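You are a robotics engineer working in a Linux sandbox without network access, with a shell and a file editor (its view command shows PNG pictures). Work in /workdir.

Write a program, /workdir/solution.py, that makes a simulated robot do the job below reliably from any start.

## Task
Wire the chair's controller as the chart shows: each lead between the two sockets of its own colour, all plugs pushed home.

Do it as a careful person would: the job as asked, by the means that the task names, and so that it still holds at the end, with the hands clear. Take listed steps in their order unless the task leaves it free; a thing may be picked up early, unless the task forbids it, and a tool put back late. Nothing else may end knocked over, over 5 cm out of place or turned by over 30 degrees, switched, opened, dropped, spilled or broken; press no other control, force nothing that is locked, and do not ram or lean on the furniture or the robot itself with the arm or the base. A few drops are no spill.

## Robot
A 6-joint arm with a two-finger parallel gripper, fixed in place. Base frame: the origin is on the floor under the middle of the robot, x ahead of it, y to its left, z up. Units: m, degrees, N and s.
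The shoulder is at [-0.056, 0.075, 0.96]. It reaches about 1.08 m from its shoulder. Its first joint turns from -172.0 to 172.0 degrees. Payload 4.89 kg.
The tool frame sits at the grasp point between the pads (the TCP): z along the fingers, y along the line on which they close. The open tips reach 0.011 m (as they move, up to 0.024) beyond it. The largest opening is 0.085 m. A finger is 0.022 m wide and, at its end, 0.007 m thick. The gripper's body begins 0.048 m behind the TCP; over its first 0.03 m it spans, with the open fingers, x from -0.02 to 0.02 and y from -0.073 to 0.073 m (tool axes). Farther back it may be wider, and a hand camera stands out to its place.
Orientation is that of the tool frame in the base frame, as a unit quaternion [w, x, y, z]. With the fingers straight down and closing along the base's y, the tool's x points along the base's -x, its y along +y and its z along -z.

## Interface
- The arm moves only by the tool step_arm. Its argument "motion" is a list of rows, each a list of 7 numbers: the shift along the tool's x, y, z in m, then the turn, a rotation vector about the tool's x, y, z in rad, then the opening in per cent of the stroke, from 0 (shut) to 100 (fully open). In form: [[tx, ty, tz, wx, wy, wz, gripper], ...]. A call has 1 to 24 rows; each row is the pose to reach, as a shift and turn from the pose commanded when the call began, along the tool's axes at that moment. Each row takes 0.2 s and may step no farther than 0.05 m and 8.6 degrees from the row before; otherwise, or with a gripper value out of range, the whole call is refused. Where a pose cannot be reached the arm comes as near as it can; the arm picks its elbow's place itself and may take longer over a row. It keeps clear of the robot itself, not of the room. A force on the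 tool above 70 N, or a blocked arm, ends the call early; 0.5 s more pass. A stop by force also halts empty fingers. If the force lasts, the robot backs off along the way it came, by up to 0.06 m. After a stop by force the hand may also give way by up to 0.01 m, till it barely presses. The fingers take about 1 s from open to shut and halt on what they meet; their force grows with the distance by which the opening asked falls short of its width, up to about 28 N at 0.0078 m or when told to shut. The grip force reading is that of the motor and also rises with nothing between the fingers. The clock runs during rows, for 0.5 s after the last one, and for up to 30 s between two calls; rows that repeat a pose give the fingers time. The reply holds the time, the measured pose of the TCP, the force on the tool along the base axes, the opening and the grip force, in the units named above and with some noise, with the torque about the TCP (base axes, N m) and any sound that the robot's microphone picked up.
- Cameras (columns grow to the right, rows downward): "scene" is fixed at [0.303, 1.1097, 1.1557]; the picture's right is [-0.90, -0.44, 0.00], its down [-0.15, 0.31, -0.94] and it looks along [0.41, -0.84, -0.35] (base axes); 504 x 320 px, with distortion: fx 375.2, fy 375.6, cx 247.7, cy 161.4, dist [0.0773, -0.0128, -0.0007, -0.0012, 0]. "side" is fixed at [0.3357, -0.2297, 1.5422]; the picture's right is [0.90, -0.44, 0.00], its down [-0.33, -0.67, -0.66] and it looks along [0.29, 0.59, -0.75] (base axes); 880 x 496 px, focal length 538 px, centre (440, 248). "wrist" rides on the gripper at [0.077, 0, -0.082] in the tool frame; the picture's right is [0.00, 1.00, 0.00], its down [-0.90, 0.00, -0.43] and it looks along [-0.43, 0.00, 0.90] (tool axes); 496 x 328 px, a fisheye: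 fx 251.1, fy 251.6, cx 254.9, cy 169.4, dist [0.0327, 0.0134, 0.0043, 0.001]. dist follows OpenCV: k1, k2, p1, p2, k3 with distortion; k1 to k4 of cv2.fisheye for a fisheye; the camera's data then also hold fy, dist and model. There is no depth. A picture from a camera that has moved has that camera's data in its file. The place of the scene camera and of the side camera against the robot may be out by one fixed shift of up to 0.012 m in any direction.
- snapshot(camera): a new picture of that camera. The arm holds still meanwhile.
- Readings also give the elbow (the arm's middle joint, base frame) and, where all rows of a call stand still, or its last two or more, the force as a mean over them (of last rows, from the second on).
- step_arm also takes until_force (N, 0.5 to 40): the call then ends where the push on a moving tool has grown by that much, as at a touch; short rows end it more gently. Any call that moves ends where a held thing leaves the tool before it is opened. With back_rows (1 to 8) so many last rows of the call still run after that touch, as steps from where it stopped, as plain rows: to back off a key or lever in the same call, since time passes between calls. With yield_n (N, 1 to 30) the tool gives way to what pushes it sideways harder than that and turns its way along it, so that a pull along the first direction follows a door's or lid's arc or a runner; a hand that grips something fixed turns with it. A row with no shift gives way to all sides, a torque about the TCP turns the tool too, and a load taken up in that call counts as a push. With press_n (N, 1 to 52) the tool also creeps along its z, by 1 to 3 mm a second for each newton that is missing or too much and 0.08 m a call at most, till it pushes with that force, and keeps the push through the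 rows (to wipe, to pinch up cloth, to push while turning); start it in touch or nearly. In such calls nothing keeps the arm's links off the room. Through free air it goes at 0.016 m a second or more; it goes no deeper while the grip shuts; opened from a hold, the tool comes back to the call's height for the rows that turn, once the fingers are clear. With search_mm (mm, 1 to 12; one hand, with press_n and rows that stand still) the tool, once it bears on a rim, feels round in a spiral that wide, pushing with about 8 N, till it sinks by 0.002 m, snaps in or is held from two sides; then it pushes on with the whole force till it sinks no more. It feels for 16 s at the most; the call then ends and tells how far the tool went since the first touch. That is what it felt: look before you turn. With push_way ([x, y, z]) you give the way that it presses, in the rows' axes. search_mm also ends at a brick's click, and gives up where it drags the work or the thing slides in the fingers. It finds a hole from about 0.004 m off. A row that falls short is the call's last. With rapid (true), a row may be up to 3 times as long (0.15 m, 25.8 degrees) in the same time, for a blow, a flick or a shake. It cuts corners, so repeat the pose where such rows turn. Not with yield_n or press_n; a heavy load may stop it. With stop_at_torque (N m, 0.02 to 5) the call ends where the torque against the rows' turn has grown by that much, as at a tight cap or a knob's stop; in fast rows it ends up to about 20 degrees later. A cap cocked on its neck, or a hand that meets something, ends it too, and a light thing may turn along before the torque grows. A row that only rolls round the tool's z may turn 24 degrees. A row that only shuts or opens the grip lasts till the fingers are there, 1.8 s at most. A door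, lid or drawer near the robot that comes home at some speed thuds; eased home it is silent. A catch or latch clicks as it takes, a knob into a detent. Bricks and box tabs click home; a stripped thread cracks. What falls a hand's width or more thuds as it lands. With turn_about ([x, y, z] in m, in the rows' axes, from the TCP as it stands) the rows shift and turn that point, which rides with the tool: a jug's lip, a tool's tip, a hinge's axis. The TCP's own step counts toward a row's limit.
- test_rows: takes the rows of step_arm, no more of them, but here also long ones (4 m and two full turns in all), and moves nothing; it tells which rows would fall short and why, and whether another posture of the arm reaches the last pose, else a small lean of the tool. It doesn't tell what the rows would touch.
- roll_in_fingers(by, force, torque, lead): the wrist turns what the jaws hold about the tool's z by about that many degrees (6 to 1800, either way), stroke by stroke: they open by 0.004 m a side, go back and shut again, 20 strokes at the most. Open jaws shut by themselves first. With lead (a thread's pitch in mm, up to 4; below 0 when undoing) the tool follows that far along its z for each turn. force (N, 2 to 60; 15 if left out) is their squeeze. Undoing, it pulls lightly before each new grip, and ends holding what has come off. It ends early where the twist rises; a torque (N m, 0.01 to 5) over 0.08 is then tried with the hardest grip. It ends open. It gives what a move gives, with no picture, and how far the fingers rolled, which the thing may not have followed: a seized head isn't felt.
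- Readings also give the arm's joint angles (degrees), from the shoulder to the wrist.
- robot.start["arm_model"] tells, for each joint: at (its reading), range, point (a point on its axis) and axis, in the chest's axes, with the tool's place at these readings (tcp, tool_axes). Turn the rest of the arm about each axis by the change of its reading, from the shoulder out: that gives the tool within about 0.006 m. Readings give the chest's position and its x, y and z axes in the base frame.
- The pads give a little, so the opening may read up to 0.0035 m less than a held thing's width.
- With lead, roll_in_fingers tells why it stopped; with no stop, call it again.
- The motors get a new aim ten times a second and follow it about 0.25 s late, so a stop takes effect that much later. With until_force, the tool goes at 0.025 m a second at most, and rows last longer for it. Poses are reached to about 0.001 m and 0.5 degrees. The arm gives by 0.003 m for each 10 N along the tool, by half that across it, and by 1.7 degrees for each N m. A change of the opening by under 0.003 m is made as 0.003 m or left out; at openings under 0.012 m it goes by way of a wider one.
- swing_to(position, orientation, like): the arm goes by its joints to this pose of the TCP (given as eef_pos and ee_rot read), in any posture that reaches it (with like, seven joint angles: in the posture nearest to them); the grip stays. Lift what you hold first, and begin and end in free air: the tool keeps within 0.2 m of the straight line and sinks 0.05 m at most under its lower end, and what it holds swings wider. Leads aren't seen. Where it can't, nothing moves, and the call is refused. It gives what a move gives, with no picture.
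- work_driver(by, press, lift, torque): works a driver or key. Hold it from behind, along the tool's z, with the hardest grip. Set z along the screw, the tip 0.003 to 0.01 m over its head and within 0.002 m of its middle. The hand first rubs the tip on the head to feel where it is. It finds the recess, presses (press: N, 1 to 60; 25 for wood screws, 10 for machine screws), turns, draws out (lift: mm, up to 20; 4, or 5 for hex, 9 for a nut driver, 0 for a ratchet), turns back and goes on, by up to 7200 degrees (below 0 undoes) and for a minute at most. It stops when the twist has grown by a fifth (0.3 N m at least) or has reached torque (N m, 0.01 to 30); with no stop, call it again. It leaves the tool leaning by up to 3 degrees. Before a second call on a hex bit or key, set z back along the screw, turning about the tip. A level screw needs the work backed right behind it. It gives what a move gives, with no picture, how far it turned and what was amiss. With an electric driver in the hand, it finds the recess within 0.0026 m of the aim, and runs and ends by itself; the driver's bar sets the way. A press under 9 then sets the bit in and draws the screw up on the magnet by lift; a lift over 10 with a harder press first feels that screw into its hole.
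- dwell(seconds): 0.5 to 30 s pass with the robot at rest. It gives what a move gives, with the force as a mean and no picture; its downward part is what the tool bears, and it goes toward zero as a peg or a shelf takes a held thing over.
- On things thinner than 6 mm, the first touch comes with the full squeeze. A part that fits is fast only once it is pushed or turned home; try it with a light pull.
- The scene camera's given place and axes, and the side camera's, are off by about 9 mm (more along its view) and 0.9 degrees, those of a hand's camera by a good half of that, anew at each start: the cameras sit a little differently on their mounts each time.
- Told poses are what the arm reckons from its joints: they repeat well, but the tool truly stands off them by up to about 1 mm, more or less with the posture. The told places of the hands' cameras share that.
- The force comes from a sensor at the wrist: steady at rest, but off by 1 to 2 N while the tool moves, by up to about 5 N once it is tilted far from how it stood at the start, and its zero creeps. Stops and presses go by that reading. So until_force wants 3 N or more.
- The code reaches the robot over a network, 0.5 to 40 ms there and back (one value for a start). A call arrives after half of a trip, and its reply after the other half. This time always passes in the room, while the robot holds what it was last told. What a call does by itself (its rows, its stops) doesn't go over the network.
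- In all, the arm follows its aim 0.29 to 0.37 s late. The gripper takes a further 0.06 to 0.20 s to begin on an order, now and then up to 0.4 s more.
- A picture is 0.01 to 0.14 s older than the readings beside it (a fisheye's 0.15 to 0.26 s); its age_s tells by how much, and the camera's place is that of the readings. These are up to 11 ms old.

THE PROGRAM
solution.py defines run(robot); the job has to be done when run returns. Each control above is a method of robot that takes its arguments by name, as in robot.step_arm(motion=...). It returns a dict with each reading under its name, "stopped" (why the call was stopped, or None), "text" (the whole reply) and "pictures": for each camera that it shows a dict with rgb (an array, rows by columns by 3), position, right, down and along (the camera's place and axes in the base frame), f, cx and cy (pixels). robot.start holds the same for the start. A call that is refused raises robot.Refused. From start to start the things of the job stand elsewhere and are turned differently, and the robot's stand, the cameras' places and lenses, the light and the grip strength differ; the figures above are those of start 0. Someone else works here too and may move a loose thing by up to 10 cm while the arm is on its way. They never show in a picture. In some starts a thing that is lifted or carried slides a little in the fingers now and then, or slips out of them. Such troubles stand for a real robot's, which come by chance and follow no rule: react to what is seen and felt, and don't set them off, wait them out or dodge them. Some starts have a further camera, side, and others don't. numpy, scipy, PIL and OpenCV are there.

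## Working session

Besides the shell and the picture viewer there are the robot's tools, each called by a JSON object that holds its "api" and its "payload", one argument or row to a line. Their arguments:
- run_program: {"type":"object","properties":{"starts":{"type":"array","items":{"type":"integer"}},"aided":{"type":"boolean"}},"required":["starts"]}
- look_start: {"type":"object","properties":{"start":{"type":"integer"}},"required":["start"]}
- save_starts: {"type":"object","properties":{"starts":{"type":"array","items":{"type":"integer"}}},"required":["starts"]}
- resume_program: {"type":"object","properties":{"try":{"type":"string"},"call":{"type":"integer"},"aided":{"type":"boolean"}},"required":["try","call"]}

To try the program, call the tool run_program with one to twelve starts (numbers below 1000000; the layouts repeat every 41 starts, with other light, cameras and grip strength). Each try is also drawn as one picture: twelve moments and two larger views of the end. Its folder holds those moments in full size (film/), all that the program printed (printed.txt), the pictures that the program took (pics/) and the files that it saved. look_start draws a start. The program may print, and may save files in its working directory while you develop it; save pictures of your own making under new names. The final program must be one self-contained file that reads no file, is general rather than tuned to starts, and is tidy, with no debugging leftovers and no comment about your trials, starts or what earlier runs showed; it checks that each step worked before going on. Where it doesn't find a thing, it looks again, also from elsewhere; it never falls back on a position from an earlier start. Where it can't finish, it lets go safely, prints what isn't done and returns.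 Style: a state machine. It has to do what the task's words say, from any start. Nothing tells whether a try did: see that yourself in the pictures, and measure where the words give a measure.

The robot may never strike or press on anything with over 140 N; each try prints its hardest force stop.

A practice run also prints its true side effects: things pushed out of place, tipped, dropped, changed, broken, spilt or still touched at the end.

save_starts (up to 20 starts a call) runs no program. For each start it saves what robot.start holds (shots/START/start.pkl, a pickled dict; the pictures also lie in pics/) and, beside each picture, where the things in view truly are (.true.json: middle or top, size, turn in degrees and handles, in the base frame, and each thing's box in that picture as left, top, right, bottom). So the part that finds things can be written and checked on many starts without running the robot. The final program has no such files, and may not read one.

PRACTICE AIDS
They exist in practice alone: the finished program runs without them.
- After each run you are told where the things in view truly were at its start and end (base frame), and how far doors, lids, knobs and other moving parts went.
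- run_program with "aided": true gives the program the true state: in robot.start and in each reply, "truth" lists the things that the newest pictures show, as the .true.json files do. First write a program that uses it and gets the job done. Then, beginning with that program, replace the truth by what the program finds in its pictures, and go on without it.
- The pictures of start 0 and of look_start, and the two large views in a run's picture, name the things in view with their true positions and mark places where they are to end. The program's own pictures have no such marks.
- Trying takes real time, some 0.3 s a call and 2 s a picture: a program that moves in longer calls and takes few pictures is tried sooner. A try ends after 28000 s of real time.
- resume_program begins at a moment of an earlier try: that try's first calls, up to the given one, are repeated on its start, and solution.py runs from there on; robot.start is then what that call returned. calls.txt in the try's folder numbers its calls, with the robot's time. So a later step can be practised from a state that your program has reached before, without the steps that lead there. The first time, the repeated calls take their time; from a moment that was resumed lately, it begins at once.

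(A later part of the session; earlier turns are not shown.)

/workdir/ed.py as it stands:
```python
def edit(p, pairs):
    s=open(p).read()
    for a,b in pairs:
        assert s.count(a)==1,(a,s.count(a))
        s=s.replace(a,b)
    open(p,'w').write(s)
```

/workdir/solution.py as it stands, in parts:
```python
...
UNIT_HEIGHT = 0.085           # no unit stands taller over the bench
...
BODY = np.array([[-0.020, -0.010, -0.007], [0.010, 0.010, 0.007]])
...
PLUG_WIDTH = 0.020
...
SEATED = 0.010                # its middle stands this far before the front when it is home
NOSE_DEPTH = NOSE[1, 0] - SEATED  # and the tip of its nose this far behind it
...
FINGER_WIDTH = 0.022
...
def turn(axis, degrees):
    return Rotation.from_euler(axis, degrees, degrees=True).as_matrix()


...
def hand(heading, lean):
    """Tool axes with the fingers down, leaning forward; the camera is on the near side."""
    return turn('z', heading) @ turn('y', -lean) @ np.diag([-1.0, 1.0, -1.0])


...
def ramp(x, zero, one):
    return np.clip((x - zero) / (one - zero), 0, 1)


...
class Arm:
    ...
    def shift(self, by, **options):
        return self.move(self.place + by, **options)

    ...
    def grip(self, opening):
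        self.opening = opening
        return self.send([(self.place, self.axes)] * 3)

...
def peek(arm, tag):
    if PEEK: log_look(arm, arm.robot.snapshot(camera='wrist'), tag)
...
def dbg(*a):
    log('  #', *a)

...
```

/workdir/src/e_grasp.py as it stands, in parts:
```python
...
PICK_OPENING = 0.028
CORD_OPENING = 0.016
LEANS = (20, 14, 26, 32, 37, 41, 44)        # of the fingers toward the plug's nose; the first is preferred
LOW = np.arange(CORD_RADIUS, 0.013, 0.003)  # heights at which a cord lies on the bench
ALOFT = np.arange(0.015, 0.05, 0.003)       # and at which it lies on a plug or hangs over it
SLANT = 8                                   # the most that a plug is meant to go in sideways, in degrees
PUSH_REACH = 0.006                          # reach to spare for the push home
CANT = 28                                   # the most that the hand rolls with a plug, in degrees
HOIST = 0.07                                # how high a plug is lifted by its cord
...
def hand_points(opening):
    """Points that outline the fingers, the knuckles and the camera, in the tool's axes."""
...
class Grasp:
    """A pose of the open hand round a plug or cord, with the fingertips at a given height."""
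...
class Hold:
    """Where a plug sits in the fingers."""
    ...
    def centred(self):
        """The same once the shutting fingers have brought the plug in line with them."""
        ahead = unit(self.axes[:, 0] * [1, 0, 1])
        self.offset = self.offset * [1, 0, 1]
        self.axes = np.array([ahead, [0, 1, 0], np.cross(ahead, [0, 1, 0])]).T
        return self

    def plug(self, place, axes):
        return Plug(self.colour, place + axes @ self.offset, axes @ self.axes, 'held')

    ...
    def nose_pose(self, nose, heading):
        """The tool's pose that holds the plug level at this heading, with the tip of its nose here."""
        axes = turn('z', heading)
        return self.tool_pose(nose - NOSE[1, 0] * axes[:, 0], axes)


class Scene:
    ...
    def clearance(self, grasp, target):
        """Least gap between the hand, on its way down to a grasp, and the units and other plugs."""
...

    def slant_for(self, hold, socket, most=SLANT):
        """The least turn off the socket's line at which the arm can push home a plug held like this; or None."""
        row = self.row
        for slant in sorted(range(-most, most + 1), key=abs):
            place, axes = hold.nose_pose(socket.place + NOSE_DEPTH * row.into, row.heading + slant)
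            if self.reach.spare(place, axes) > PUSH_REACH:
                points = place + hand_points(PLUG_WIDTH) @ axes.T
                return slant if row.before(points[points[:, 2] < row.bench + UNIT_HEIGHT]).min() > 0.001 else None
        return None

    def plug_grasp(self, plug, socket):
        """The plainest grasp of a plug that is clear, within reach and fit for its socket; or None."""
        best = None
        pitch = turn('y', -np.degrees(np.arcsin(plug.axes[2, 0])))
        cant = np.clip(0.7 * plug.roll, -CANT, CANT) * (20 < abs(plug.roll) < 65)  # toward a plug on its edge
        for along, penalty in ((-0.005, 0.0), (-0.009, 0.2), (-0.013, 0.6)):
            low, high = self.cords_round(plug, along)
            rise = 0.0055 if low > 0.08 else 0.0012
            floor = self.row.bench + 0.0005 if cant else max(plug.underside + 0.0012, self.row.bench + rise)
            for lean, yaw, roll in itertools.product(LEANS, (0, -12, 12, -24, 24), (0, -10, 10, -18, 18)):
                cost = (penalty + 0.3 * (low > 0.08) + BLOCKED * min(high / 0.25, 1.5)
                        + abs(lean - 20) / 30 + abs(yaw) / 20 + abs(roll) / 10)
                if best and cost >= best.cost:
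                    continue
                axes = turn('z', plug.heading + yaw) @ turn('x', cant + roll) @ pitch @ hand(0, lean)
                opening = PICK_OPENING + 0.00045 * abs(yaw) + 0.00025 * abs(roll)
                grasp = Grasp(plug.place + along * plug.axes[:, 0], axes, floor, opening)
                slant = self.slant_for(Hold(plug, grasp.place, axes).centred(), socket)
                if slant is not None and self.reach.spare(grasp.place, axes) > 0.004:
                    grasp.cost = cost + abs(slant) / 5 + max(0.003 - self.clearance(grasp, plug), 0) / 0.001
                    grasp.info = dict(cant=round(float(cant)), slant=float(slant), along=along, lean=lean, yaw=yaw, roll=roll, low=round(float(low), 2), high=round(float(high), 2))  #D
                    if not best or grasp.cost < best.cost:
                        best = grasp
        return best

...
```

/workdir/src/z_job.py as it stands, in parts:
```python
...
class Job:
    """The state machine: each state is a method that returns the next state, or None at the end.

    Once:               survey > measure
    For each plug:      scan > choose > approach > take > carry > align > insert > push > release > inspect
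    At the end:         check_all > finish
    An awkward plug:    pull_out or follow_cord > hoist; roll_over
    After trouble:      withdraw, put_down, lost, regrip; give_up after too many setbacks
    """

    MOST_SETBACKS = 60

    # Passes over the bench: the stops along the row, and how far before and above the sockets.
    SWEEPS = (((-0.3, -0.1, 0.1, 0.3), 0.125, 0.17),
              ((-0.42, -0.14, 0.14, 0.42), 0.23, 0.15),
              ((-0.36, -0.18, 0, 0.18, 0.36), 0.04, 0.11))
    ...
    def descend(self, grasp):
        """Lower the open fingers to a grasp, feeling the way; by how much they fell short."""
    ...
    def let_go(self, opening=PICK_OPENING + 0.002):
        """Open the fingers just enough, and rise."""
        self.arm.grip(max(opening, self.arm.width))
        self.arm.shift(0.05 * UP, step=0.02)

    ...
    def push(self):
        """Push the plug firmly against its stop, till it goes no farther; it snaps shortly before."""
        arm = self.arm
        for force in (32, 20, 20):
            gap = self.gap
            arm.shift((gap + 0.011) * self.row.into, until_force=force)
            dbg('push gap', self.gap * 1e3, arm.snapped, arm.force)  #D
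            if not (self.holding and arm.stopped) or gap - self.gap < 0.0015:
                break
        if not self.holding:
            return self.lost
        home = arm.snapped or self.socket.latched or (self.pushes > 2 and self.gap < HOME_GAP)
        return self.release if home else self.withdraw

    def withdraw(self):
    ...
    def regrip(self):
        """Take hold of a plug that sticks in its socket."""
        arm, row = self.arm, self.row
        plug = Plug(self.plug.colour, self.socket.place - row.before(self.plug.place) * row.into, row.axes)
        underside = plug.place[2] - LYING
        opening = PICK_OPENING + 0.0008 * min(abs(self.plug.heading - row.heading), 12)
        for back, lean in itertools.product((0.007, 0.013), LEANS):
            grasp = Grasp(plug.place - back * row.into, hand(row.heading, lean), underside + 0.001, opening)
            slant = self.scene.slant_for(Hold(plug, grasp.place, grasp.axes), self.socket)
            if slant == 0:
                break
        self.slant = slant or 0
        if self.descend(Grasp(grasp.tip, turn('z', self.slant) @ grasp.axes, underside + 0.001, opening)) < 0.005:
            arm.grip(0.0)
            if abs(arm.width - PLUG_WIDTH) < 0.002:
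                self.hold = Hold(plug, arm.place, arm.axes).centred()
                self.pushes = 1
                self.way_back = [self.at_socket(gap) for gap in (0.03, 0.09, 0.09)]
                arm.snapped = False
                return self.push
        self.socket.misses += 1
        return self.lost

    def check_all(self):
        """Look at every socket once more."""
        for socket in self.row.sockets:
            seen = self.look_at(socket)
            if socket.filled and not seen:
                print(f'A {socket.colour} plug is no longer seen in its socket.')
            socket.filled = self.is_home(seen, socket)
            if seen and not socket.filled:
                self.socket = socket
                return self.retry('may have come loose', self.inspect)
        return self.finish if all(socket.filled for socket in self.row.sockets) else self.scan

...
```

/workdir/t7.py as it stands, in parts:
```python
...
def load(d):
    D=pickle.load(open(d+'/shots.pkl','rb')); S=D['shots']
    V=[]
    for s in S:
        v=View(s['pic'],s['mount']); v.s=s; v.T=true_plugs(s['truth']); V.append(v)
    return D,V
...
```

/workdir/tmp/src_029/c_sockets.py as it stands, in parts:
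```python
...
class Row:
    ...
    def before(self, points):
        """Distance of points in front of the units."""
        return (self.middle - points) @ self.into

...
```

```bash
cd /workdir && cat src/f_arm.py src/y_debug.py build.py rep.sh ins.sh; cat t29.py
```

```text
# ---------------------------------------------------------------- the arm

class Reach:
    """How far the arm is from full stretch, worked out from its joint axes."""

    def __init__(self, start):
        model = start['arm_model']
        points = np.array(model['point']) + start['chest position']
        axes = np.array(model['axis'])
        tcp, along = np.array(model['tcp']) + start['chest position'], np.array(model['tool_axes'][2])
        normal = axes[1]

        def in_plane(v):
            return np.linalg.norm(v - (v @ normal) * normal)

        wrist = points[5] + ((points[6] - points[5]) @ axes[5]) * axes[5]
        self.base = np.array([*points[0][:2], points[1][2]])
        self.stretch = in_plane(points[3] - points[1]) + in_plane(points[4] - points[3])
        self.tool = (tcp - wrist) @ along
        self.aside = (wrist - self.base) @ normal
        self.link = (wrist - points[4]) @ unit(np.cross(along, normal))

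    def facing(self, place, axes):
        """The hand's heading and its part that the wrist has to make; neither jumps within the wrist's range."""
        bearing = heading_of(place - self.base)
        wrist = wrapped(heading_of(axes[:, 1]) - 90 - bearing)
        return bearing + wrist, wrist

    def spare(self, place, axes):
        """By how many metres the arm could stretch further at this pose of the tool; less than 0 if out of reach."""
        if abs(self.facing(place, axes)[1]) > WRIST_TURN:
            return -1.0
        wrist = place - self.tool * axes[:, 2] - self.base
        radius = max(np.hypot(wrist[0], wrist[1]), abs(self.aside))
        angle = np.arctan2(wrist[1], wrist[0]) - np.arcsin(self.aside / radius)
        normal = np.array([-np.sin(angle), np.cos(angle), 0.0])
        end = wrist - self.aside * normal - self.link * unit(np.cross(axes[:, 2], normal))
        return self.stretch - np.linalg.norm(end)


class Arm:
    """Moves the tool to poses given in the base frame and keeps the newest readings."""

    def __init__(self, robot):
        self.robot = robot
        self.reach = Reach(robot.start)
        self.mount = np.zeros(6)
        self.opening = STROKE
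        self.snapped = False  # a plug was heard to latch
        self.tugged = False   # a lead caught on something, or a plug was heard to pop out
        self.note(robot.start)

    def note(self, reply):
        self.reply = reply
        self.place = np.array(reply['eef_pos'], float)
        w, x, y, z = reply['ee_rot']
        self.axes = Rotation.from_quat([x, y, z, w]).as_matrix()
        self.force = np.array(reply.get('mean force', reply['contact_force']), float)
        self.width = reply['gripper_width']
        self.stopped = reply['stopped']
        for line in reply['text'].splitlines():
            if line.startswith('heard'):
                self.snapped = 'pop' not in line and (self.snapped or 'snap' in line)
                self.tugged |= 'pop' in line

    def send(self, poses, **options):
        """One call through these poses, each a place and axes in the base frame; whether the last was reached."""
        grip = 100 * self.opening / STROKE
        rows = [[*map(float, (place - self.place) @ self.axes),
                 *map(float, rotvec(self.axes.T @ axes)), grip] for place, axes in poses]
        self.note(self.robot.step_arm(motion=rows, **options))
        log_move(self, poses[-1], options)  #D
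        place, axes = poses[-1]
        return (not self.stopped and np.linalg.norm(place - self.place) < 0.006
                and np.linalg.norm(rotvec(self.axes.T @ axes)) < 0.07)

    def swing(self, place, axes):
        """By how many degrees the hand turns about the vertical on its way to a pose: never through the back."""
        return self.reach.facing(place, axes)[0] - self.reach.facing(self.place, self.axes)[0]

    def halfway(self, place, axes):
        """The pose midway to this one."""
        half = turn('z', self.swing(place, axes) / 2)
        tilt = rotvec((half @ half @ self.axes).T @ axes)
        return (self.place + place) / 2, half @ self.axes @ from_rotvec(tilt / 2)

    def move(self, place, axes=None, step=0.045, rest=1, **options):
        """Go straight to a pose, easing in and out; False if the robot stopped short."""
        axes = self.axes if axes is None else axes
        shift, twist = place - self.place, rotvec(axes @ self.axes.T)
        rows = int(max(np.linalg.norm(shift) / step, np.linalg.norm(twist) / 0.14)) + 1
        if rows > 20 or abs(self.swing(place, axes)) > 120:
            return (self.move(*self.halfway(place, axes), step, 0, **options)
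                    and self.move(place, axes, step, rest, **options))
        shares = np.cumsum([0.5] + [1.0] * (rows - 1) + [0.5] + [0.0] * rest) / rows
        return self.send([(self.place + s * shift, from_rotvec(s * twist) @ self.axes) for s in shares], **options)

    def tow(self, place, axes):
        """Take a lead to a pose; False if it catches on the way.

        The force reading drifts as the hand turns, so a wide turn is made in parts."""
        if np.linalg.norm(rotvec(axes @ self.axes.T)) > 0.3:
            return self.tow(*self.halfway(place, axes)) and self.tow(place, axes)
        free = self.move(place, axes, rest=0, until_force=SNAG)
        self.tugged |= not free
        return free

    def shift(self, by, **options):
        return self.move(self.place + by, **options)

    @property
    def tip(self):
        return self.place + TIP_REACH * self.axes[:, 2]

    def within_reach(self, place, heading, lean):
        """This pose for looking, leaning further forward if the arm is too short for it."""
        while lean < 45 and self.reach.spare(place, hand(heading, lean)) < 0.01:
            lean += 3
        return place, hand(heading, lean)

    def travel(self, place, axes, height):
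        """Go to a pose with the fingertips no lower than this height on the way across."""
        if self.tip[2] < height - 0.005 and not self.shift((height - self.tip[2]) * UP, rest=0):
            return False
        rise = height - (place + TIP_REACH * axes[:, 2])[2]
        return (rise < 0.005 or self.move(place + rise * UP, axes, rest=0)) and self.move(place, axes)

    def grip(self, opening):
        self.opening = opening
        return self.send([(self.place, self.axes)] * 3)

    def look(self):
        reply = self.robot.snapshot(camera='wrist')
        log_look(self, reply, caller())  #D
        return View(reply['pictures']['wrist'], self.mount)




import pickle, time
SHOTS = []
LOG = []
T0 = time.time()
SKIP = ('time_s', 'eef_pos', 'ee_rot', 'contact_force', 'moment', 'gripper_width', 'finger_force', 'joint angles', 'elbow', 'chest position', 'chest axes', 'mean force')
CALLS = [0]
ECHO = [False]
def fmt(x):
    if isinstance(x, (np.ndarray, float, np.floating)) and np.asarray(x).dtype.kind == 'f':
        return np.array2string(np.round(x, 4), max_line_width=300, suppress_small=True)
    return str(x)
def log(*a):
    LOG.append(' '.join(fmt(x) for x in a))
    if ECHO[0]: print(LOG[-1])
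def log_move(arm, pose, options):
    L = arm.reply; CALLS[0] += 1
    extra = [l for l in L['text'].split('\n') if l.split(':')[0] not in SKIP and not l.startswith('joints allow')]
    log('    mv', CALLS[0], 't', L['time_s'], L['eef_pos'], 'err', np.round((arm.place - pose[0]) * 1e3, 1), np.round(np.degrees(rotvec(arm.axes @ pose[1].T)), 1), 'F', np.round(arm.force, 1), 'w', L['gripper_width'], options or '', extra or '')
TRUTH = [None]
def caller():
    import sys
    n = sys._getframe(2).f_code.co_name
    return dict(overview='top', approach='hover', align='held', look_at='seat').get(n, n)
def peek(arm, tag):
    if PEEK: log_look(arm, arm.robot.snapshot(camera='wrist'), tag)
PEEK = True
def log_look(arm, reply, tag):
    CALLS[0] += 1
    TRUTH[0] = (reply.get('truth') or []) + ((TRUTH[0] or []) if tag == 'top' and SHOTS and SHOTS[-1]['tag'] == 'top' else [])
    SHOTS.append(dict(pic=reply['pictures']['wrist'], truth=reply.get('truth'), tag=tag, place=arm.place, axes=arm.axes, mount=arm.mount.copy(), width=arm.width, call=CALLS[0]))
    log('    look', len(SHOTS) - 1, tag, 'call', CALLS[0])
EXTRA = {}
def dump():
    pickle.dump(dict(shots=SHOTS, extra=EXTRA), open('shots.pkl', 'wb'))
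    log('real time', round(time.time() - T0))
    open('log.txt', 'w').write('\n'.join(LOG) + '\n')
def dbg(*a):
    log('  #', *a)

def true_plugs(truth):
    return [Plug(t['name'].split()[0], np.array(t['centre']), turn('z', t['yaw'] + 90) @ turn('y', 90 - t['tilt'])) for t in truth or [] if 'plug' in t['name']]
def truth_err(plug):
    T = [p for p in true_plugs(TRUTH[0]) if p.colour == plug.colour]
    if not T: return ''
    t = min(T, key=lambda p: np.linalg.norm(p.place - plug.place))
    return 'err ' + fmt(np.round((plug.place - t.place) @ t.axes * 1e3, 1)) + fmt(np.round(np.degrees(rotvec(t.axes.T @ plug.axes)), 1))
import glob,sys,re
final='final' in sys.argv
out=''
for f in sorted(glob.glob('/workdir/src/*.py')):
    if final and 'debug' in f: continue
    for l in open(f):
        if final and l.rstrip().endswith('#D'): continue
        out+=l
out=re.sub(r'\n{4,}','\n\n\n',out).rstrip('\n')+'\n'
open('/workdir/'+('solution.py' if 'lib' not in sys.argv else 'lib.py'),'w').write(out)
#!/bin/bash
# summary of a batch: setbacks in order
for d in runs/$1_start*; do
 echo "== ${d#runs/} $(tail -1 $d/printed.txt | cut -c1-80) | $(grep -m1 -o 'misfit [0-9.]*' $d/log.txt) | gap $(grep -o "'gap', [-0-9.]*" $d/log.txt | cut -d' ' -f2 | sort -n | sed -n '1p;$p' | tr '\n' ' ')"
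 grep -n 'FAIL\|Traceback\|Error\|REFUSED\|search gap\|withdrawn\|seat.*None\|DROPPED\|STATE follow_cord' $d/log.txt | sed 's/ *# //; s/FAIL //; s/\.[0-9][0-9]* *.*//; s/STATE //' | tr '\n' ';' | cut -c1-900; echo
done
#!/bin/bash
for d in runs/$1_start*; do echo == $d; grep '# slant\|# probe\|# push\|# search\|# chosen\|FAIL\|# grasp\|# in hand\|STATE check_all\|# seat' $d/log.txt | sed '/STATE check_all/,$d' | sed "s/  # //; s/chosen \([a-z]*\).*/\n\1/; s/grasp.*along.: -0.0*\([0-9]*\), .lean.: \([0-9]*\).*/L\2\/\1/; s/in hand.*err \[ *\([-0-9.]*\) .*/e\1/; s/seat [a-z]* ([0-9.]*, 'gap', \([-0-9.]*\), \([-0-9.]*\),.*/SEAT \1 \2/; s/\(\.[0-9]\)[0-9]*/\1/g; s/ gap//; s/ \[ *\([-0-9]*\).*/ F\1/; s/ False//; s/True/SNAP/" | tr '\n' ';' | sed 's/;;/\n/g' | cut -c1-300; echo; done
from lib import *
import pickle,glob
st=pickle.load(open('shots/0/start.pkl','rb'))
R=Reach(st); print(R.base,R.stretch,R.tool,R.aside,R.link)
for face,y in ((.86,.635),(.81,.685),(.76,.736),(.81,.736),(.86,.685),(.86,.736)):
    out=[]
    for lean in (20,32,37,41,44,47,50,55,60,70,80):
        for along in (-0.005,):
            axes=hand(0,lean)
            plug=Plug('blue',np.array([face-0.01,y,0.782]),np.eye(3))
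            g=Grasp(plug.place+along*np.array([1,0,0]),axes,0.782-0.007+0.0012,0.028)
            out.append(round(1e3*R.spare(g.place,axes)))
    print(face,y,out)
```

```bash
cd /workdir && cat src/d_plugs.py
```

```text
# ---------------------------------------------------------------- plugs

def box_outline(box, radius, eye):
    """Points on the outline of a rounded box as seen from eye, and their outward normals."""
    inner = box + [[radius], [-radius]]
    points, normals = [], []
    for a, i, j in itertools.product(range(3), (0, 1), (0, 1)):
        b, c = (a + 1) % 3, (a + 2) % 3
        sb, sc = 2 * i - 1, 2 * j - 1
        eb, ec = sb * (eye[b] - box[i, b]), sc * (eye[c] - box[j, c])
        if eb * ec < 0:
            normal = np.zeros(3)
            normal[[b, c]] = unit(np.array([sb * abs(ec), sc * abs(eb)]))
            edge = np.zeros((int((inner[1, a] - inner[0, a]) / 0.002) + 1, 3))
            edge[:, a] = np.linspace(inner[0, a] + 0.0005, inner[1, a] - 0.0005, len(edge))
            edge[:, [b, c]] = inner[i, b], inner[j, c]
            points.append(edge + radius * normal)
            normals.append(np.tile(normal, (len(edge), 1)))
    return np.concatenate(points), np.concatenate(normals)


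def boot_outline(eye):
    """The same for the boot: its two flanks and the arcs where it meets the body and the cord."""
    ahead = np.array([1.0, 0.0, 0.0])
    near = unit(eye * [0, 1, 1])
    side = np.cross(ahead, near)
    points, normals = [], []
    for share, sign in itertools.product((0.15, 0.35, 0.55, 0.75), (-1, 1)):
        x, radius = BOOT[0] + share * (BOOT[1] - BOOT[0])
        points.append(x * ahead + sign * radius * side)
        normals.append(sign * side)
    for (x, radius), way in ((BOOT[0], 1), ((BOOT[1, 0], CORD_RADIUS), -1)):
        for angle in (-0.6, -0.2, 0.2, 0.6):
            out = np.cos(angle) * near + np.sin(angle) * side
            points.append(x * ahead + radius * out)
            normal = unit(np.cross(np.cross(ahead, out), eye - points[-1]))
            normals.append(normal * way * np.sign(normal[0]))
    return np.array(points), np.array(normals)


def plug_outline(eye):
    """The visible outlines of body (part 0), nose (1) and boot (2), in the plug's axes."""
    outlines = [box_outline(BODY, ROUNDING[0], eye), box_outline(NOSE, ROUNDING[1], eye), boot_outline(eye)]
    points, normals = (np.concatenate(both) for both in zip(*outlines))
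    parts = np.repeat(np.arange(3), [len(p) for p, _ in outlines])
    path = points + np.arange(0.0005, 0.035, 0.002)[:, None, None] * unit(eye - points)
    in_tail = (path[..., 0] < BOOT[0, 0]) & (np.hypot(path[..., 1], path[..., 2]) < BOOT[0, 1])
    hidden = ((box_distance(path, BODY) < 0) & (parts != 0) | (box_distance(path, NOSE) < 0) & (parts != 1)
              | in_tail & (parts != 2)).any(0)
    return points[~hidden], normals[~hidden], parts[~hidden]


class Plug:
    """A plug's colour and pose, with the means to match that pose to pictures."""

    def __init__(self, colour, place, axes, where='loose'):
        self.colour, self.place, self.axes, self.where = colour, place, axes, where
        self.score = 0.0

    def moved(self, shift=0.0, change=np.eye(3)):
        return Plug(self.colour, self.place + shift, change @ self.axes, self.where)

    def points(self, own):
        """Points given in the plug's axes, in the base frame."""
        return self.place + own @ self.axes.T

    @property
    def heading(self):
        return heading_of(self.axes[:, 0])

    @property
    def roll(self):
        """About its length, in degrees; both faces are alike."""
        return wrapped(2 * np.degrees(np.arctan2(self.axes[2, 1], self.axes[2, 2]))) / 2

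    @property
    def underside(self):
        """The height of its lowest edge."""
        return self.place[2] - abs(self.axes[2, 1:]) @ BODY[1, 1:]

    @property
    def other_colours(self):
        return [colour for colour in COLOURS if colour != self.colour]

    @property
    def inks(self):
        """The colour maps that show its body, nose and boot."""
        if self.where == 'held' and self.colour == 'white':
            return 'shaded white', 'white', 'shaded black'
        return self.colour, 'white', 'black'

    def outline(self, view):
        """The outline in this view: offsets from the middle, normals (base frame) and parts."""
        points, normals, parts = plug_outline((view.place - self.place) @ self.axes)
        if self.where == 'held':        # the pads cover the flanks
            keep = (parts > 0) | (abs(normals[:, 0]) > 1e-6) | (points[:, 0] > 0.004)
        else:                           # a socket hides the nose and has the body's colour
            keep = (points[:, 0] < 0.007) | (self.where == 'loose')
        return points[keep] @ self.axes.T, normals[keep] @ self.axes.T, parts[keep]

    def likeness(self, view, shifts=np.zeros((1, 3))):
        """How much the view looks like this plug, from 0 to 1, for each of these shifts of it."""
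        offsets, normals, parts = self.outline(view)
        places = (self.place + shifts)[:, None]
        core = grid((-0.012, -0.004, 0.004), (-0.005, 0, 0.005), (0.004,)) @ self.axes.T
        total, weights = 0.2 * view.shows(self.inks[0], places + core).mean(-1), 0.2
        for part, (ink, weight) in enumerate(zip(self.inks, (0.4, 0.22, 0.18))):
            if (parts == part).sum() > 2:
                edge, out = places + offsets[parts == part], normals[parts == part]
                total += weight * (view.shows(ink, edge - 0.0013 * out) - view.shows(ink, edge + 0.002 * out)).mean(-1)
                weights += weight
        return total / weights

    def search(self, view, shifts, turns):
        """The best likeness among all these shifts and turns (base frame) of this plug."""
        best = self
        for k, change in enumerate(turns):
            scores = self.moved(change=change).likeness(view, shifts)
            if k == 0 or scores.max() > best.score:
                best = self.moved(shifts[scores.argmax()], change)
                best.score = scores.max()
        return best

    def edges(self, view, span):
        """For the outline's points: the rows of the fit, how far out the edge lies, and weights."""
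        offsets, normals, parts = self.outline(view)
        pixel = np.linalg.norm(self.place - view.place) / view.focal[0]
        n = int(2 * span) + 5
        steps = np.arange(-n, n + 1) / 2
        points = (self.place + offsets)[:, None] + (steps * pixel)[:, None] * normals[:, None]
        colours = view.sample(view.image, view.project(points), cv2.INTER_CUBIC)
        slope = np.linalg.norm(np.roll(colours, 1, 1) - np.roll(colours, -1, 1), axis=-1)
        ink = np.choose(parts[:, None], [view.shows(name, points) for name in self.inks])
        merit = (slope / (slope + 0.06 * np.linalg.norm(colours, axis=-1) + 3) * np.roll(ink, 3, 1)
                 * (1 - 0.8 * np.roll(ink, -4, 1)) * (slope >= ndimage.maximum_filter1d(slope, 3)))
        k = (merit * np.exp(-0.5 * (steps / span) ** 2))[:, 5:-5].argmax(1) + 5
        each = np.arange(len(k))
        a, b, c = (slope[each, k + d] for d in (-1, 0, 1))
        found = steps[k] + np.clip(0.25 * (a - c) / np.minimum(a + c - 2 * b, -1e-6), -0.25, 0.25)
        return np.c_[normals, np.cross(offsets, normals)] / pixel, found, merit[each, k]

    def fit(self, views, prior, spread):
        """Fit the outline to the views' edges; spread tells how far (m and degrees, in its
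        own axes) the pose is expected to lie from that of prior."""
        plug = self
        spread = np.r_[spread[:3], np.radians(spread[3:])]
        stiff = np.kron(np.eye(2), prior.axes.T) / spread[:, None]
        for span in (3.5, 2.5, 2.0, 1.5):
            rows, found, merit = (np.concatenate(x) for x in zip(*(plug.edges(view, span) for view in views)))
            astray = stiff @ np.r_[prior.place - plug.place, rotvec(prior.axes @ plug.axes.T)]
            step = np.zeros(6)
            for scale in (span, span / 2, 0.7):
                weights = 0.5 * merit / (1 + ((found - rows @ step) / scale) ** 2)
                step = np.linalg.solve(rows.T * weights @ rows + stiff.T @ stiff,
                                       rows.T * weights @ found + stiff.T @ astray)
            plug = plug.moved(step[:3], from_rotvec(step[3:]))
        plug.score = plug.likeness(views[0])[0]
        return plug


RECOGNISED = 0.4              # likeness from which a plug counts as seen

# How far a plug may be from where it is expected: m along and degrees about its own axes.
ON_BENCH = np.array([0.02, 0.02, 0.001, 3, 3, 40])
ON_CORDS = np.array([0.01, 0.01, 0.005, 15, 15, 20])
ON_EDGE = np.array([0.01, 0.003, 0.003, 10, 3, 20])
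HELD_FAST = np.array([0.0006, 0.003, 0.0006, 1, 5, 1])
COCKED = np.array([0.001, 0.003, 0.001, 8, 3, 1])
SLID = np.array([0.005, 0.003, 0.005, 1, 15, 1])
IN_SOCKET = np.array([0.005, 0.001, 0.0005, 2, 3, 3])


def plugs_in_view(view, row, colours):
    """All that looks like a plug of these colours lying on the bench in a view from above."""
    cell = 0.0015
    along, before = np.meshgrid(row.along(view.place) + np.arange(-0.3, 0.3, cell), np.arange(0.004, 0.45, cell))
    points = row.point(along[..., None], before[..., None], LYING - SOCKET_HEIGHT)
    found = []
    for colour in colours:
        mass = cv2.GaussianBlur(view.shows(colour, points), (0, 0), 0.005 / cell)
        peaks = (mass > 0.55) & (mass == ndimage.maximum_filter(mass, 15))
        for place in points[peaks][np.argsort(-mass[peaks])[:8]]:
            plug = Plug(colour, place, row.axes).search(
                view, grid(*[np.arange(-0.012, 0.013, 0.003)] * 2, (0,)), [turn('z', a) for a in range(0, 360, 15)])
            if plug.score > 0.3:
                found.append(plug.fit([view], plug, ON_BENCH))
    return found


def find_plugs(views, row):
    """The plugs that lie on the bench: for each empty socket one at the most, the clearest first."""
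    wanted = [socket.colour for socket in row.sockets if not socket.filled]
    found = [plug for view in views for plug in plugs_in_view(view, row, sorted(set(wanted)))]
    plugs = []
    for plug in sorted(found, key=lambda p: -p.score):
        if (plug.score > RECOGNISED and plug.colour in wanted and row.before(plug.place) > 0.012
                and all(np.linalg.norm(plug.place - p.place) > 0.018 for p in plugs)):
            plugs.append(plug)
            wanted.remove(plug.colour)
    return plugs


def locate_rolled(flat, view, row, roll):
    """A plug that was fitted as lying flat, fitted again as standing on an edge with about this roll."""
    plug = Plug(flat.colour, flat.place, turn('z', flat.heading) @ turn('x', roll))
    sight = flat.place - view.place
    plug = plug.moved(sight * (row.bench - plug.underside) / sight[2])
    shifts = grid(np.arange(-0.004, 0.005, 0.002), np.arange(-0.002, 0.003, 0.001), (0,)) @ turn('z', flat.heading).T
    plug = plug.search(view, shifts, [turn('z', a) for a in (-6, 0, 6)])
    return plug.fit([view], plug, ON_EDGE)


def locate_loose(plug, close, others, row):
    """The exact pose of a plug from a close view, with its height from the other views; or None."""
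    shifts = grid(np.arange(-0.016, 0.021, 0.002), np.arange(-0.01, 0.011, 0.002), (0,)) @ turn('z', plug.heading).T
    seen = plug.search(close, shifts, [turn('z', a) for a in (-20, -10, 0, 10, 20)])
    seen = seen.fit([close], seen, ON_BENCH)
    rolled = max((locate_rolled(seen, close, row, roll) for roll in (-55, -30, 30, 55, 90)), key=lambda p: p.score)
    if abs(rolled.roll) > 20 and rolled.score > max(seen.score + 0.08, 0.7):
        return rolled
    if seen.score < RECOGNISED:
        return None
    other = max(others, key=lambda view: plug.likeness(view)[0])
    sights = unit(np.array([seen.place - close.place, other.place - plug.place]))
    steps = np.linalg.lstsq(sights.T, plug.place - seen.place, rcond=None)[0]
    crossing = seen.moved(steps[0] * sights[0])
    if (np.linalg.norm(steps @ sights + seen.place - plug.place) < 0.003
            and crossing.place[2] > row.bench + LYING + 0.002):
        raised = crossing.fit([close, other], crossing, ON_CORDS)
        if raised.score > seen.score - 0.02:
            return raised
    return seen


def locate_held(expected, view, width):
    """The pose of the plug in the fingers, or None. It may have slid and tipped; a wide grip holds it cocked."""
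    shifts = grid(np.arange(-0.012, 0.013, 0.0015), (-0.0015, 0, 0.0015), (-0.003, 0, 0.003)) @ expected.axes.T
    tips = [from_rotvec(angle * expected.axes[:, 1]) for angle in np.arange(-0.7, 0.71, 0.1)]
    slid = expected.search(view, shifts, tips).fit([view], expected, SLID)
    across_sight = np.cross(unit(expected.place - view.place), expected.axes[:, 1])
    if abs((slid.place - expected.place) @ across_sight) < 0.0008 and slid.axes[:, 0] @ expected.axes[:, 0] > 0.997:
        slid = slid.fit([view], expected, HELD_FAST)
    stayed = expected.fit([view], expected, HELD_FAST)
    seen = slid if slid.score > stayed.score + 0.03 else stayed
    if width > PLUG_WIDTH + 0.00025:
        seen = seen.fit([view], seen, COCKED)
    return seen if seen.score > RECOGNISED else None


def seated_plug(socket, row, skew=0):
    """The plug of this socket when it is home, or skewed about its nose by so many degrees."""
    axes = turn('z', row.heading + skew)
    nose = socket.place + NOSE_DEPTH * row.into
    return Plug(socket.colour, nose - NOSE[1, 0] * axes[:, 0], axes, 'seated')


def locate_seated(socket, view, row):
    """The plug that sticks in this socket, whether home or not; or None."""
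    shifts = np.arange(-0.001, 0.013, 0.001)[:, None] * -row.into
    guesses = [seated_plug(socket, row, skew).search(view, shifts, [np.eye(3)]) for skew in (0, -7, 7)]
    straight, *skewed = (guess.fit([view], guess, IN_SOCKET) for guess in guesses)
    seen = max([straight] + [plug for plug in skewed if plug.score > straight.score + 0.05], key=lambda p: p.score)
    return seen if seen.score > RECOGNISED else None


def cord_maps(view, row, plugs):
    """For each colour, where a view allows a cord of it and where it positively shows one."""
    shown = np.stack([view.maps[colour] for colour in COLOURS], -1)
    plain = ndimage.minimum_filter(shown, (3, 3, 1))
    allowed = np.maximum(shown, 1 - np.maximum(plain.max(-1), view.maps['bench'])[..., None])
    white = COLOURS.index('white')
    shown[..., white] *= 1 - ndimage.maximum_filter(view.maps['red'], 7)  # red blurs into green as grey

    def area(points):
        corners = np.clip(view.project(points), -9999, 9999).round().astype(np.int32)
        return cv2.fillPoly(np.zeros(shown.shape[:2], np.uint8), [corners], 1)

    for plug in plugs:
        for box, ink in ((BODY, COLOURS.index(plug.colour)), (NOSE, white)):
            corners = plug.points(grid(*(box + [[-0.0015], [0.0015]]).T))
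            hull = cv2.convexHull(view.project(corners).astype(np.float32), returnPoints=False)
            shown[..., ink] *= 1 - area(corners[hull.ravel()])
    t = np.linspace(0, 2 * np.pi, 200)[:, None]
    bench = row.point(row.along(view.place) + 0.5 * np.cos(t), 0.006 + 0.5 * np.maximum(np.sin(t), 0), -SOCKET_HEIGHT)
    return allowed, shown * area(bench)[..., None]


def cord_shown(colour, points, views):
    """How well the views that take in these points agree on a cord of this colour there."""
    seen = sum(view.inside(view.project(points)) for view in views)
    return sum(view.shows(colour, points) for view in views) / np.maximum(seen, 1)


LINK = 0.005                  # step along a cord


def trace_cord(plug, length, views, row):
    """Follow the cord from the plug's boot for this length, by a beam search; its points, a link apart."""
    paths, scores = plug.points(np.array([[[BOOT[1, 0] + LINK, 0, 0], [BOOT[1, 0], 0, 0]]])), np.zeros(1)
    bends = np.radians(grid(range(-16, 17, 4), range(-12, 13, 4)))
    lowest = row.bench + CORD_RADIUS
    for _ in range(round(length / LINK)):
        way = unit(paths[:, -1:] - paths[:, -2:-1])
        side = unit(np.cross(UP, way))
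        steps = unit(way + bends[:, :1] * side + bends[:, 1:] * np.cross(way, side))
        ends = paths[:, -1:] + LINK * steps
        ends[..., 2] = np.maximum(ends[..., 2], lowest)
        shown = np.mean([cord_shown(plug.colour, ends + off * side, views) for off in (-0.0015, 0, 0.0015)], 0)
        shown -= 0.7 * cord_shown('bench', ends, views)
        totals = (scores[:, None] + shown - 3 * (bends ** 2).sum(1) - 5 * (ends[..., 2] - lowest)).ravel()
        ends, steps = ends.reshape(-1, 3), steps.reshape(-1, 3)
        order = np.argsort(-totals)[:8000]
        _, distinct = np.unique(np.c_[ends[order] / 0.002, steps[order] / 0.18].round(), axis=0, return_index=True)
        best = order[np.sort(distinct)[:400]]
        paths, scores = np.concatenate([paths[best // len(bends)], ends[best, None]], 1), totals[best]
    return paths[0, 1:]


def plug_at_end(colour, cord):
    """The plug as it would sit on the first point of this cord."""
    ahead = unit(cord[0] - cord[4])
    left = unit(np.cross(UP, ahead))
    return Plug(colour, cord[0] - BOOT[1, 0] * ahead, np.array([ahead, left, np.cross(ahead, left)]).T)
```

```bash
cd /workdir && python3 build.py lib && python3 t29.py; python3 - <<'E'
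import glob,pickle,re
seen={}
for d in sorted(glob.glob('runs/*_start*')):
    s=int(d.split('start')[1])%41
    try:
        ex=pickle.load(open(d+'/shots.pkl','rb'))['extra'] if s not in seen else None
    except Exception as e:
        continue
    if ex and 'row' in ex:
        P=[p for c,p in ex['row']['sockets']]
        seen[s]=(round(float(P[0][0]),2),round(float(min(p[1] for p in P)),3),round(float(max(p[1] for p in P)),3))
for s in sorted(seen): print(s,seen[s],end='; ')
E
```

```text
[ 6.020e-02 -2.000e-04  9.601e-01] 0.817101641363881 0.24208014234613873 0.13393450999999998 0.09991720886502614
0.86 0.635 [-19, 12, 21, 28, 31, 34, 36, 37, 35, 21, -4]
0.81 0.685 [-19, 10, 19, 25, 29, 31, 33, 33, 30, 16, -11]
0.76 0.736 [-24, 3, 11, 16, 19, 22, 23, 23, 20, 4, -25]
0.81 0.736 [-57, -29, -20, -14, -11, -9, -7, -7, -10, -24, -52]
0.86 0.685 [-54, -24, -15, -8, -5, -2, 0, 0, -2, -16, -41]
0.86 0.736 [-91, -62, -52, -47, -43, -40, -39, -38, -41, -54, -80]Traceback (most recent call last):
  File "<stdin>", line 10, in <module>
KeyError: 'sockets'
```

```bash
cd /workdir && python3 - <<'E'
import glob,pickle,re
seen={}
for d in sorted(glob.glob('runs/*_start*'),reverse=True):
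    s=int(d.split('start')[1])%41
    if s in seen: continue
    try:
        ex=pickle.load(open(d+'/shots.pkl','rb'))['extra']
    except Exception as e:
        continue
    if ex and 'row' in ex and 'sockets' in ex['row']:
        P=[p for c,p in ex['row']['sockets']]
        seen[s]=(round(float(P[0][0]),2),round(float(min(p[1] for p in P)),3),round(float(max(p[1] for p in P)),3))
for s in sorted(seen): print(s,seen[s],end='; ')
E
echo; ls runs/029_start20; grep -h "chest position\|shoulder" -r runs/033_start105/*.txt | sort | uniq -c | head -3; python3 - <<'E'
import pickle,glob
for f in sorted(glob.glob('/workdir/shots/*/start.pkl'))[:8]:
    st=pickle.load(open(f,'rb')); print(f, st['chest position'], st['eef_pos'])
E
```

```text
0 (0.81, 0.001, 0.686); 1 (0.81, -0.001, 0.684); 2 (0.76, 0.0, 0.685); 3 (0.86, -0.15, 0.535); 4 (0.71, -0.099, 0.585); 5 (0.81, -0.05, 0.635); 6 (0.86, -0.099, 0.585); 7 (0.86, -0.099, 0.585); 8 (0.76, -0.101, 0.584); 9 (0.81, -0.048, 0.636); 10 (0.86, -0.05, 0.636); 11 (0.76, -0.099, 0.586); 12 (0.71, -0.05, 0.635); 13 (0.86, -0.099, 0.586); 14 (0.71, -0.149, 0.535); 15 (0.81, -0.15, 0.535); 16 (0.71, -0.1, 0.585); 17 (0.81, -0.101, 0.585); 18 (0.81, -0.1, 0.584); 19 (0.86, -0.049, 0.636); 23 (0.81, 0.051, 0.737); 
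calls.txt
film
film.png
pics
printed.txt
solution.py
      1     mv 184 t 263.2 [0.7742, 0.7248, 0.8572] err [ -0.7 -12.    0.9] [0.1 2.7 0.1] F [ 0.3 -0.5  0.5] w 0.0499  ['out of reach, approached as far as the arm can: row 6 (row 6: joint 3 at its end (1 is at the shoulder); short by 0.013 m and 3.0 degrees)']
      1     mv 560 t 847.2 [0.7748, 0.7321, 0.8008] err [-11.6   0.3   0.2] [-0.3  0.4 -0.3] F [-5.6 -4.9  3.2] w 0.0203 {'until_force': 20} ['out of reach, approached as far as the arm can: row 2 (row 2: joint 3 at its end (1 is at the shoulder); short by 0.004 m and 0.0 degrees)', "stopped in row 3: the force on the tool changed by as much as was asked; the commanded pose now lies on the row's line, as far along as the tool got"]
      1     mv 565 t 853. [0.7733, 0.7341, 0.853] err [-1.6 -2.7 -3.3] [-0.1  1.3  3.4] F [ 0.  -0.4  0.7] w 0.0499  ['out of reach, approached as far as the arm can: row 2 (row 2: joint 3 at its end (1 is at the shoulder); short by 0.004 m and 4.0 degrees)']
/workdir/shots/0/start.pkl [0.0002, -0.0002, 0.9601] [0.2403, 0.5267, 1.0731]
/workdir/shots/1/start.pkl [0.0002, -0.0001, 0.96] [0.3798, 0.3345, 1.0119]
/workdir/shots/10/start.pkl [0.0001, -0.0, 0.96] [0.4802, 0.2861, 1.018]
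/workdir/shots/11/start.pkl [-0.0002, 0.0002, 0.96] [0.5283, 0.1772, 1.0101]
/workdir/shots/12/start.pkl [-0.0001, 0.0002, 0.9601] [0.1295, 0.4726, 1.1014]
/workdir/shots/13/start.pkl [0.0, 0.0, 0.9599] [0.5338, 0.1573, 1.0555]
/workdir/shots/14/start.pkl [0.0001, -0.0001, 0.9602] [0.4595, -0.0357, 1.028]
/workdir/shots/15/start.pkl [0.0002, -0.0, 0.9601] [0.5104, -0.1623, 1.0251]
```

```bash
cd /workdir && grep -n "def ramp" -A4 src/*.py && cp -r src tmp/src_033 && python3 - <<'E'
from ed import edit
edit('src/e_grasp.py',[
("""SLANT = 8                                   # the most that a plug is meant to go in sideways, in degrees
PUSH_REACH = 0.006                          # reach to spare for the push home
""","""SLANT = 5                                   # the most that a plug is meant to go in sideways, in degrees
PUSH_REACH = 0.004                          # reach to spare for the push home
"""),
("""    def slant_for(self, hold, socket, most=SLANT):
        \"\"\"The least turn off the socket's line at which the arm can push home a plug held like this; or None.\"\"\"
        row = self.row
        for slant in sorted(range(-most, most + 1), key=abs):
            place, axes = hold.nose_pose(socket.place + NOSE_DEPTH * row.into, row.heading + slant)
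            if self.reach.spare(place, axes) > PUSH_REACH:
                points = place + hand_points(PLUG_WIDTH) @ axes.T
                return slant if row.before(points[points[:, 2] < row.bench + UNIT_HEIGHT]).min() > 0.001 else None
        return None
""","""    def spare_at(self, hold, socket, slant=0):
        \"\"\"The reach that is left when a plug held like this is home; less than 0 if the hand is in the way.\"\"\"
        row = self.row
        place, axes = hold.nose_pose(socket.place + NOSE_DEPTH * row.into, row.heading + slant)
        points = place + hand_points(PLUG_WIDTH) @ axes.T
        clear = row.before(points[points[:, 2] < row.bench + UNIT_HEIGHT]).min() > 0.001
        return self.reach.spare(place, axes) if clear else -1.0

    def slant_for(self, hold, socket, most=SLANT):
        \"\"\"The least turn off the socket's line at which the arm can push home a plug held like this; or None.\"\"\"
        slants = sorted(range(-most, most + 1), key=abs)
        return next((slant for slant in slants if self.spare_at(hold, socket, slant) > PUSH_REACH), None)
"""),
("""                slant = self.slant_for(Hold(plug, grasp.place, axes).centred(), socket)
                if slant is not None and self.reach.spare(grasp.place, axes) > 0.004:
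                    grasp.cost = cost + abs(slant) / 5 + max(0.003 - self.clearance(grasp, plug), 0) / 0.001
""","""                hold = Hold(plug, grasp.place, axes).centred()
                spare = self.spare_at(hold, socket)
                slant = self.slant_for(hold, socket) if spare > -0.012 else None
                if slant is not None and self.reach.spare(grasp.place, axes) > 0.004:
                    grasp.cost = (cost + 0.4 * ramp(-spare, -0.018, -0.008) + abs(slant) / 8
                                  + max(0.003 - self.clearance(grasp, plug), 0) / 0.001)
"""),
])
edit('src/z_job.py',[
("""    After trouble:      withdraw, put_down, lost, regrip; give_up after too many setbacks""",
 """    After trouble:      withdraw, put_down, lost, regrip, press; give_up after too many setbacks"""),
("""        return self.release if home else self.withdraw
""","""        return self.release if home or self.slant else self.withdraw
"""),
("""        for back, lean in itertools.product((0.007, 0.013), LEANS):
            grasp = Grasp(plug.place - back * row.into, hand(row.heading, lean), underside + 0.001, opening)
            slant = self.scene.slant_for(Hold(plug, grasp.place, grasp.axes), self.socket)
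            if slant == 0:
                break
        self.slant = slant or 0
        if self.descend(Grasp(grasp.tip, turn('z', self.slant) @ grasp.axes, underside + 0.001, opening)) < 0.005:
            arm.grip(0.0)
            if abs(arm.width - PLUG_WIDTH) < 0.002:
                self.hold = Hold(plug, arm.place, arm.axes).centred()
                self.pushes = 1
""","""        grasps = (Grasp(plug.place - 0.007 * row.into, hand(row.heading, lean), underside + 0.001, opening)
                  for lean in LEANS)
        grasp = next((g for g in grasps if self.scene.spare_at(Hold(plug, g.place, g.axes), self.socket) > 0.015), None)
        if not grasp:
            return self.press
        if self.descend(grasp) < 0.005:
            arm.grip(0.0)
            if abs(arm.width - PLUG_WIDTH) < 0.002:
                self.hold = Hold(plug, arm.place, arm.axes).centred()
                self.pushes, self.slant = 1, 0
"""),
("""    def check_all(self):
""","""    def press(self):
        \"\"\"Push on the back of a plug that is too far off to be gripped, with a fingertip at each side of its boot.\"\"\"
        arm, row = self.arm, self.row
        axes = hand(row.heading, 45)
        foremost = -FINGER_WIDTH / 2 * axes[:, 0]
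        way = row.before(self.plug.place) - SEATED + 0.008
        tip = self.socket.place + (BODY[0, 0] - SEATED - way) * row.into - foremost
        if self.descend(Grasp(tip, axes, tip[2] - foremost[2], PICK_OPENING)) < 0.005:
            arm.grip(BOOT_OPENING)
            peek(self.arm, 'press')  #D
            arm.shift((way + 0.009) * row.into, until_force=30)
            dbg('pressed', arm.force, arm.snapped, (arm.tip - tip) * 1e3, way * 1e3)  #D
            peek(self.arm, 'press')  #D
            self.socket.latched += -arm.force @ row.into > 15
            arm.shift((row.before(arm.tip) - row.before(tip)) * row.into)
        self.let_go()
        self.socket.misses += 1
        return self.inspect

    def check_all(self):
"""),
])
edit('src/e_grasp.py',[("CORD_OPENING = 0.016\n","CORD_OPENING = 0.016\nBOOT_OPENING = 0.011\n")])
E
python3 build.py && python3 lint.py; awk 'length>120' solution.py | grep -v '#D' | head; grep -n "def before\|def along\|def point" -A4 src/c_sockets.py
```

```text
src/b_view.py:3:def ramp(x, zero, one):
src/b_view.py-4-    return np.clip((x - zero) / (one - zero), 0, 1)
src/b_view.py-5-
src/b_view.py-6-
src/b_view.py-7-def colour_maps(image):
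unused top []
View [] []
Socket [] []
Row [] []
Plug [] []
Grasp [] []
Hold [] []
Scene [] []
Reach [] []
Arm [] []
Job [] []
undefined {'traceback', 'sys'}
SKIP = ('time_s', 'eef_pos', 'ee_rot', 'contact_force', 'moment', 'gripper_width', 'finger_force', 'joint angles', 'elbow', 'chest position', 'chest axes', 'mean force')
    log('    mv', CALLS[0], 't', L['time_s'], L['eef_pos'], 'err', np.round((arm.place - pose[0]) * 1e3, 1), np.round(np.degrees(rotvec(arm.axes @ pose[1].T)), 1), 'F', np.round(arm.force, 1), 'w', L['gripper_width'], options or '', extra or '')
    TRUTH[0] = (reply.get('truth') or []) + ((TRUTH[0] or []) if tag == 'top' and SHOTS and SHOTS[-1]['tag'] == 'top' else [])
    SHOTS.append(dict(pic=reply['pictures']['wrist'], truth=reply.get('truth'), tag=tag, place=arm.place, axes=arm.axes, mount=arm.mount.copy(), width=arm.width, call=CALLS[0]))
    return [Plug(t['name'].split()[0], np.array(t['centre']), turn('z', t['yaw'] + 90) @ turn('y', 90 - t['tilt'])) for t in truth or [] if 'plug' in t['name']]
    return 'err ' + fmt(np.round((plug.place - t.place) @ t.axes * 1e3, 1)) + fmt(np.round(np.degrees(rotvec(t.axes.T @ plug.axes)), 1))
104:    def point(self, across=0.0, before=0.0, above=0.0):
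105-        return self.middle + across * self.across - before * self.into + above * UP
106-
107:    def before(self, points):
108-        """Distance of points in front of the units."""
109-        return (self.middle - points) @ self.into
110-
111:    def along(self, points):
112-        return (points - self.middle) @ self.across
113-
114-    def collect(self, views):
115-        """Take as sockets what these close views show of them, at the depth where they agree."""
```

```bash
cd /workdir && python3 - <<'E'
from ed import edit
edit('src/e_grasp.py',[("ramp(-spare, -0.018, -0.008)","ramp(spare, 0.018, 0.008)")])
E
python3 build.py
```

```text
(no output)
```

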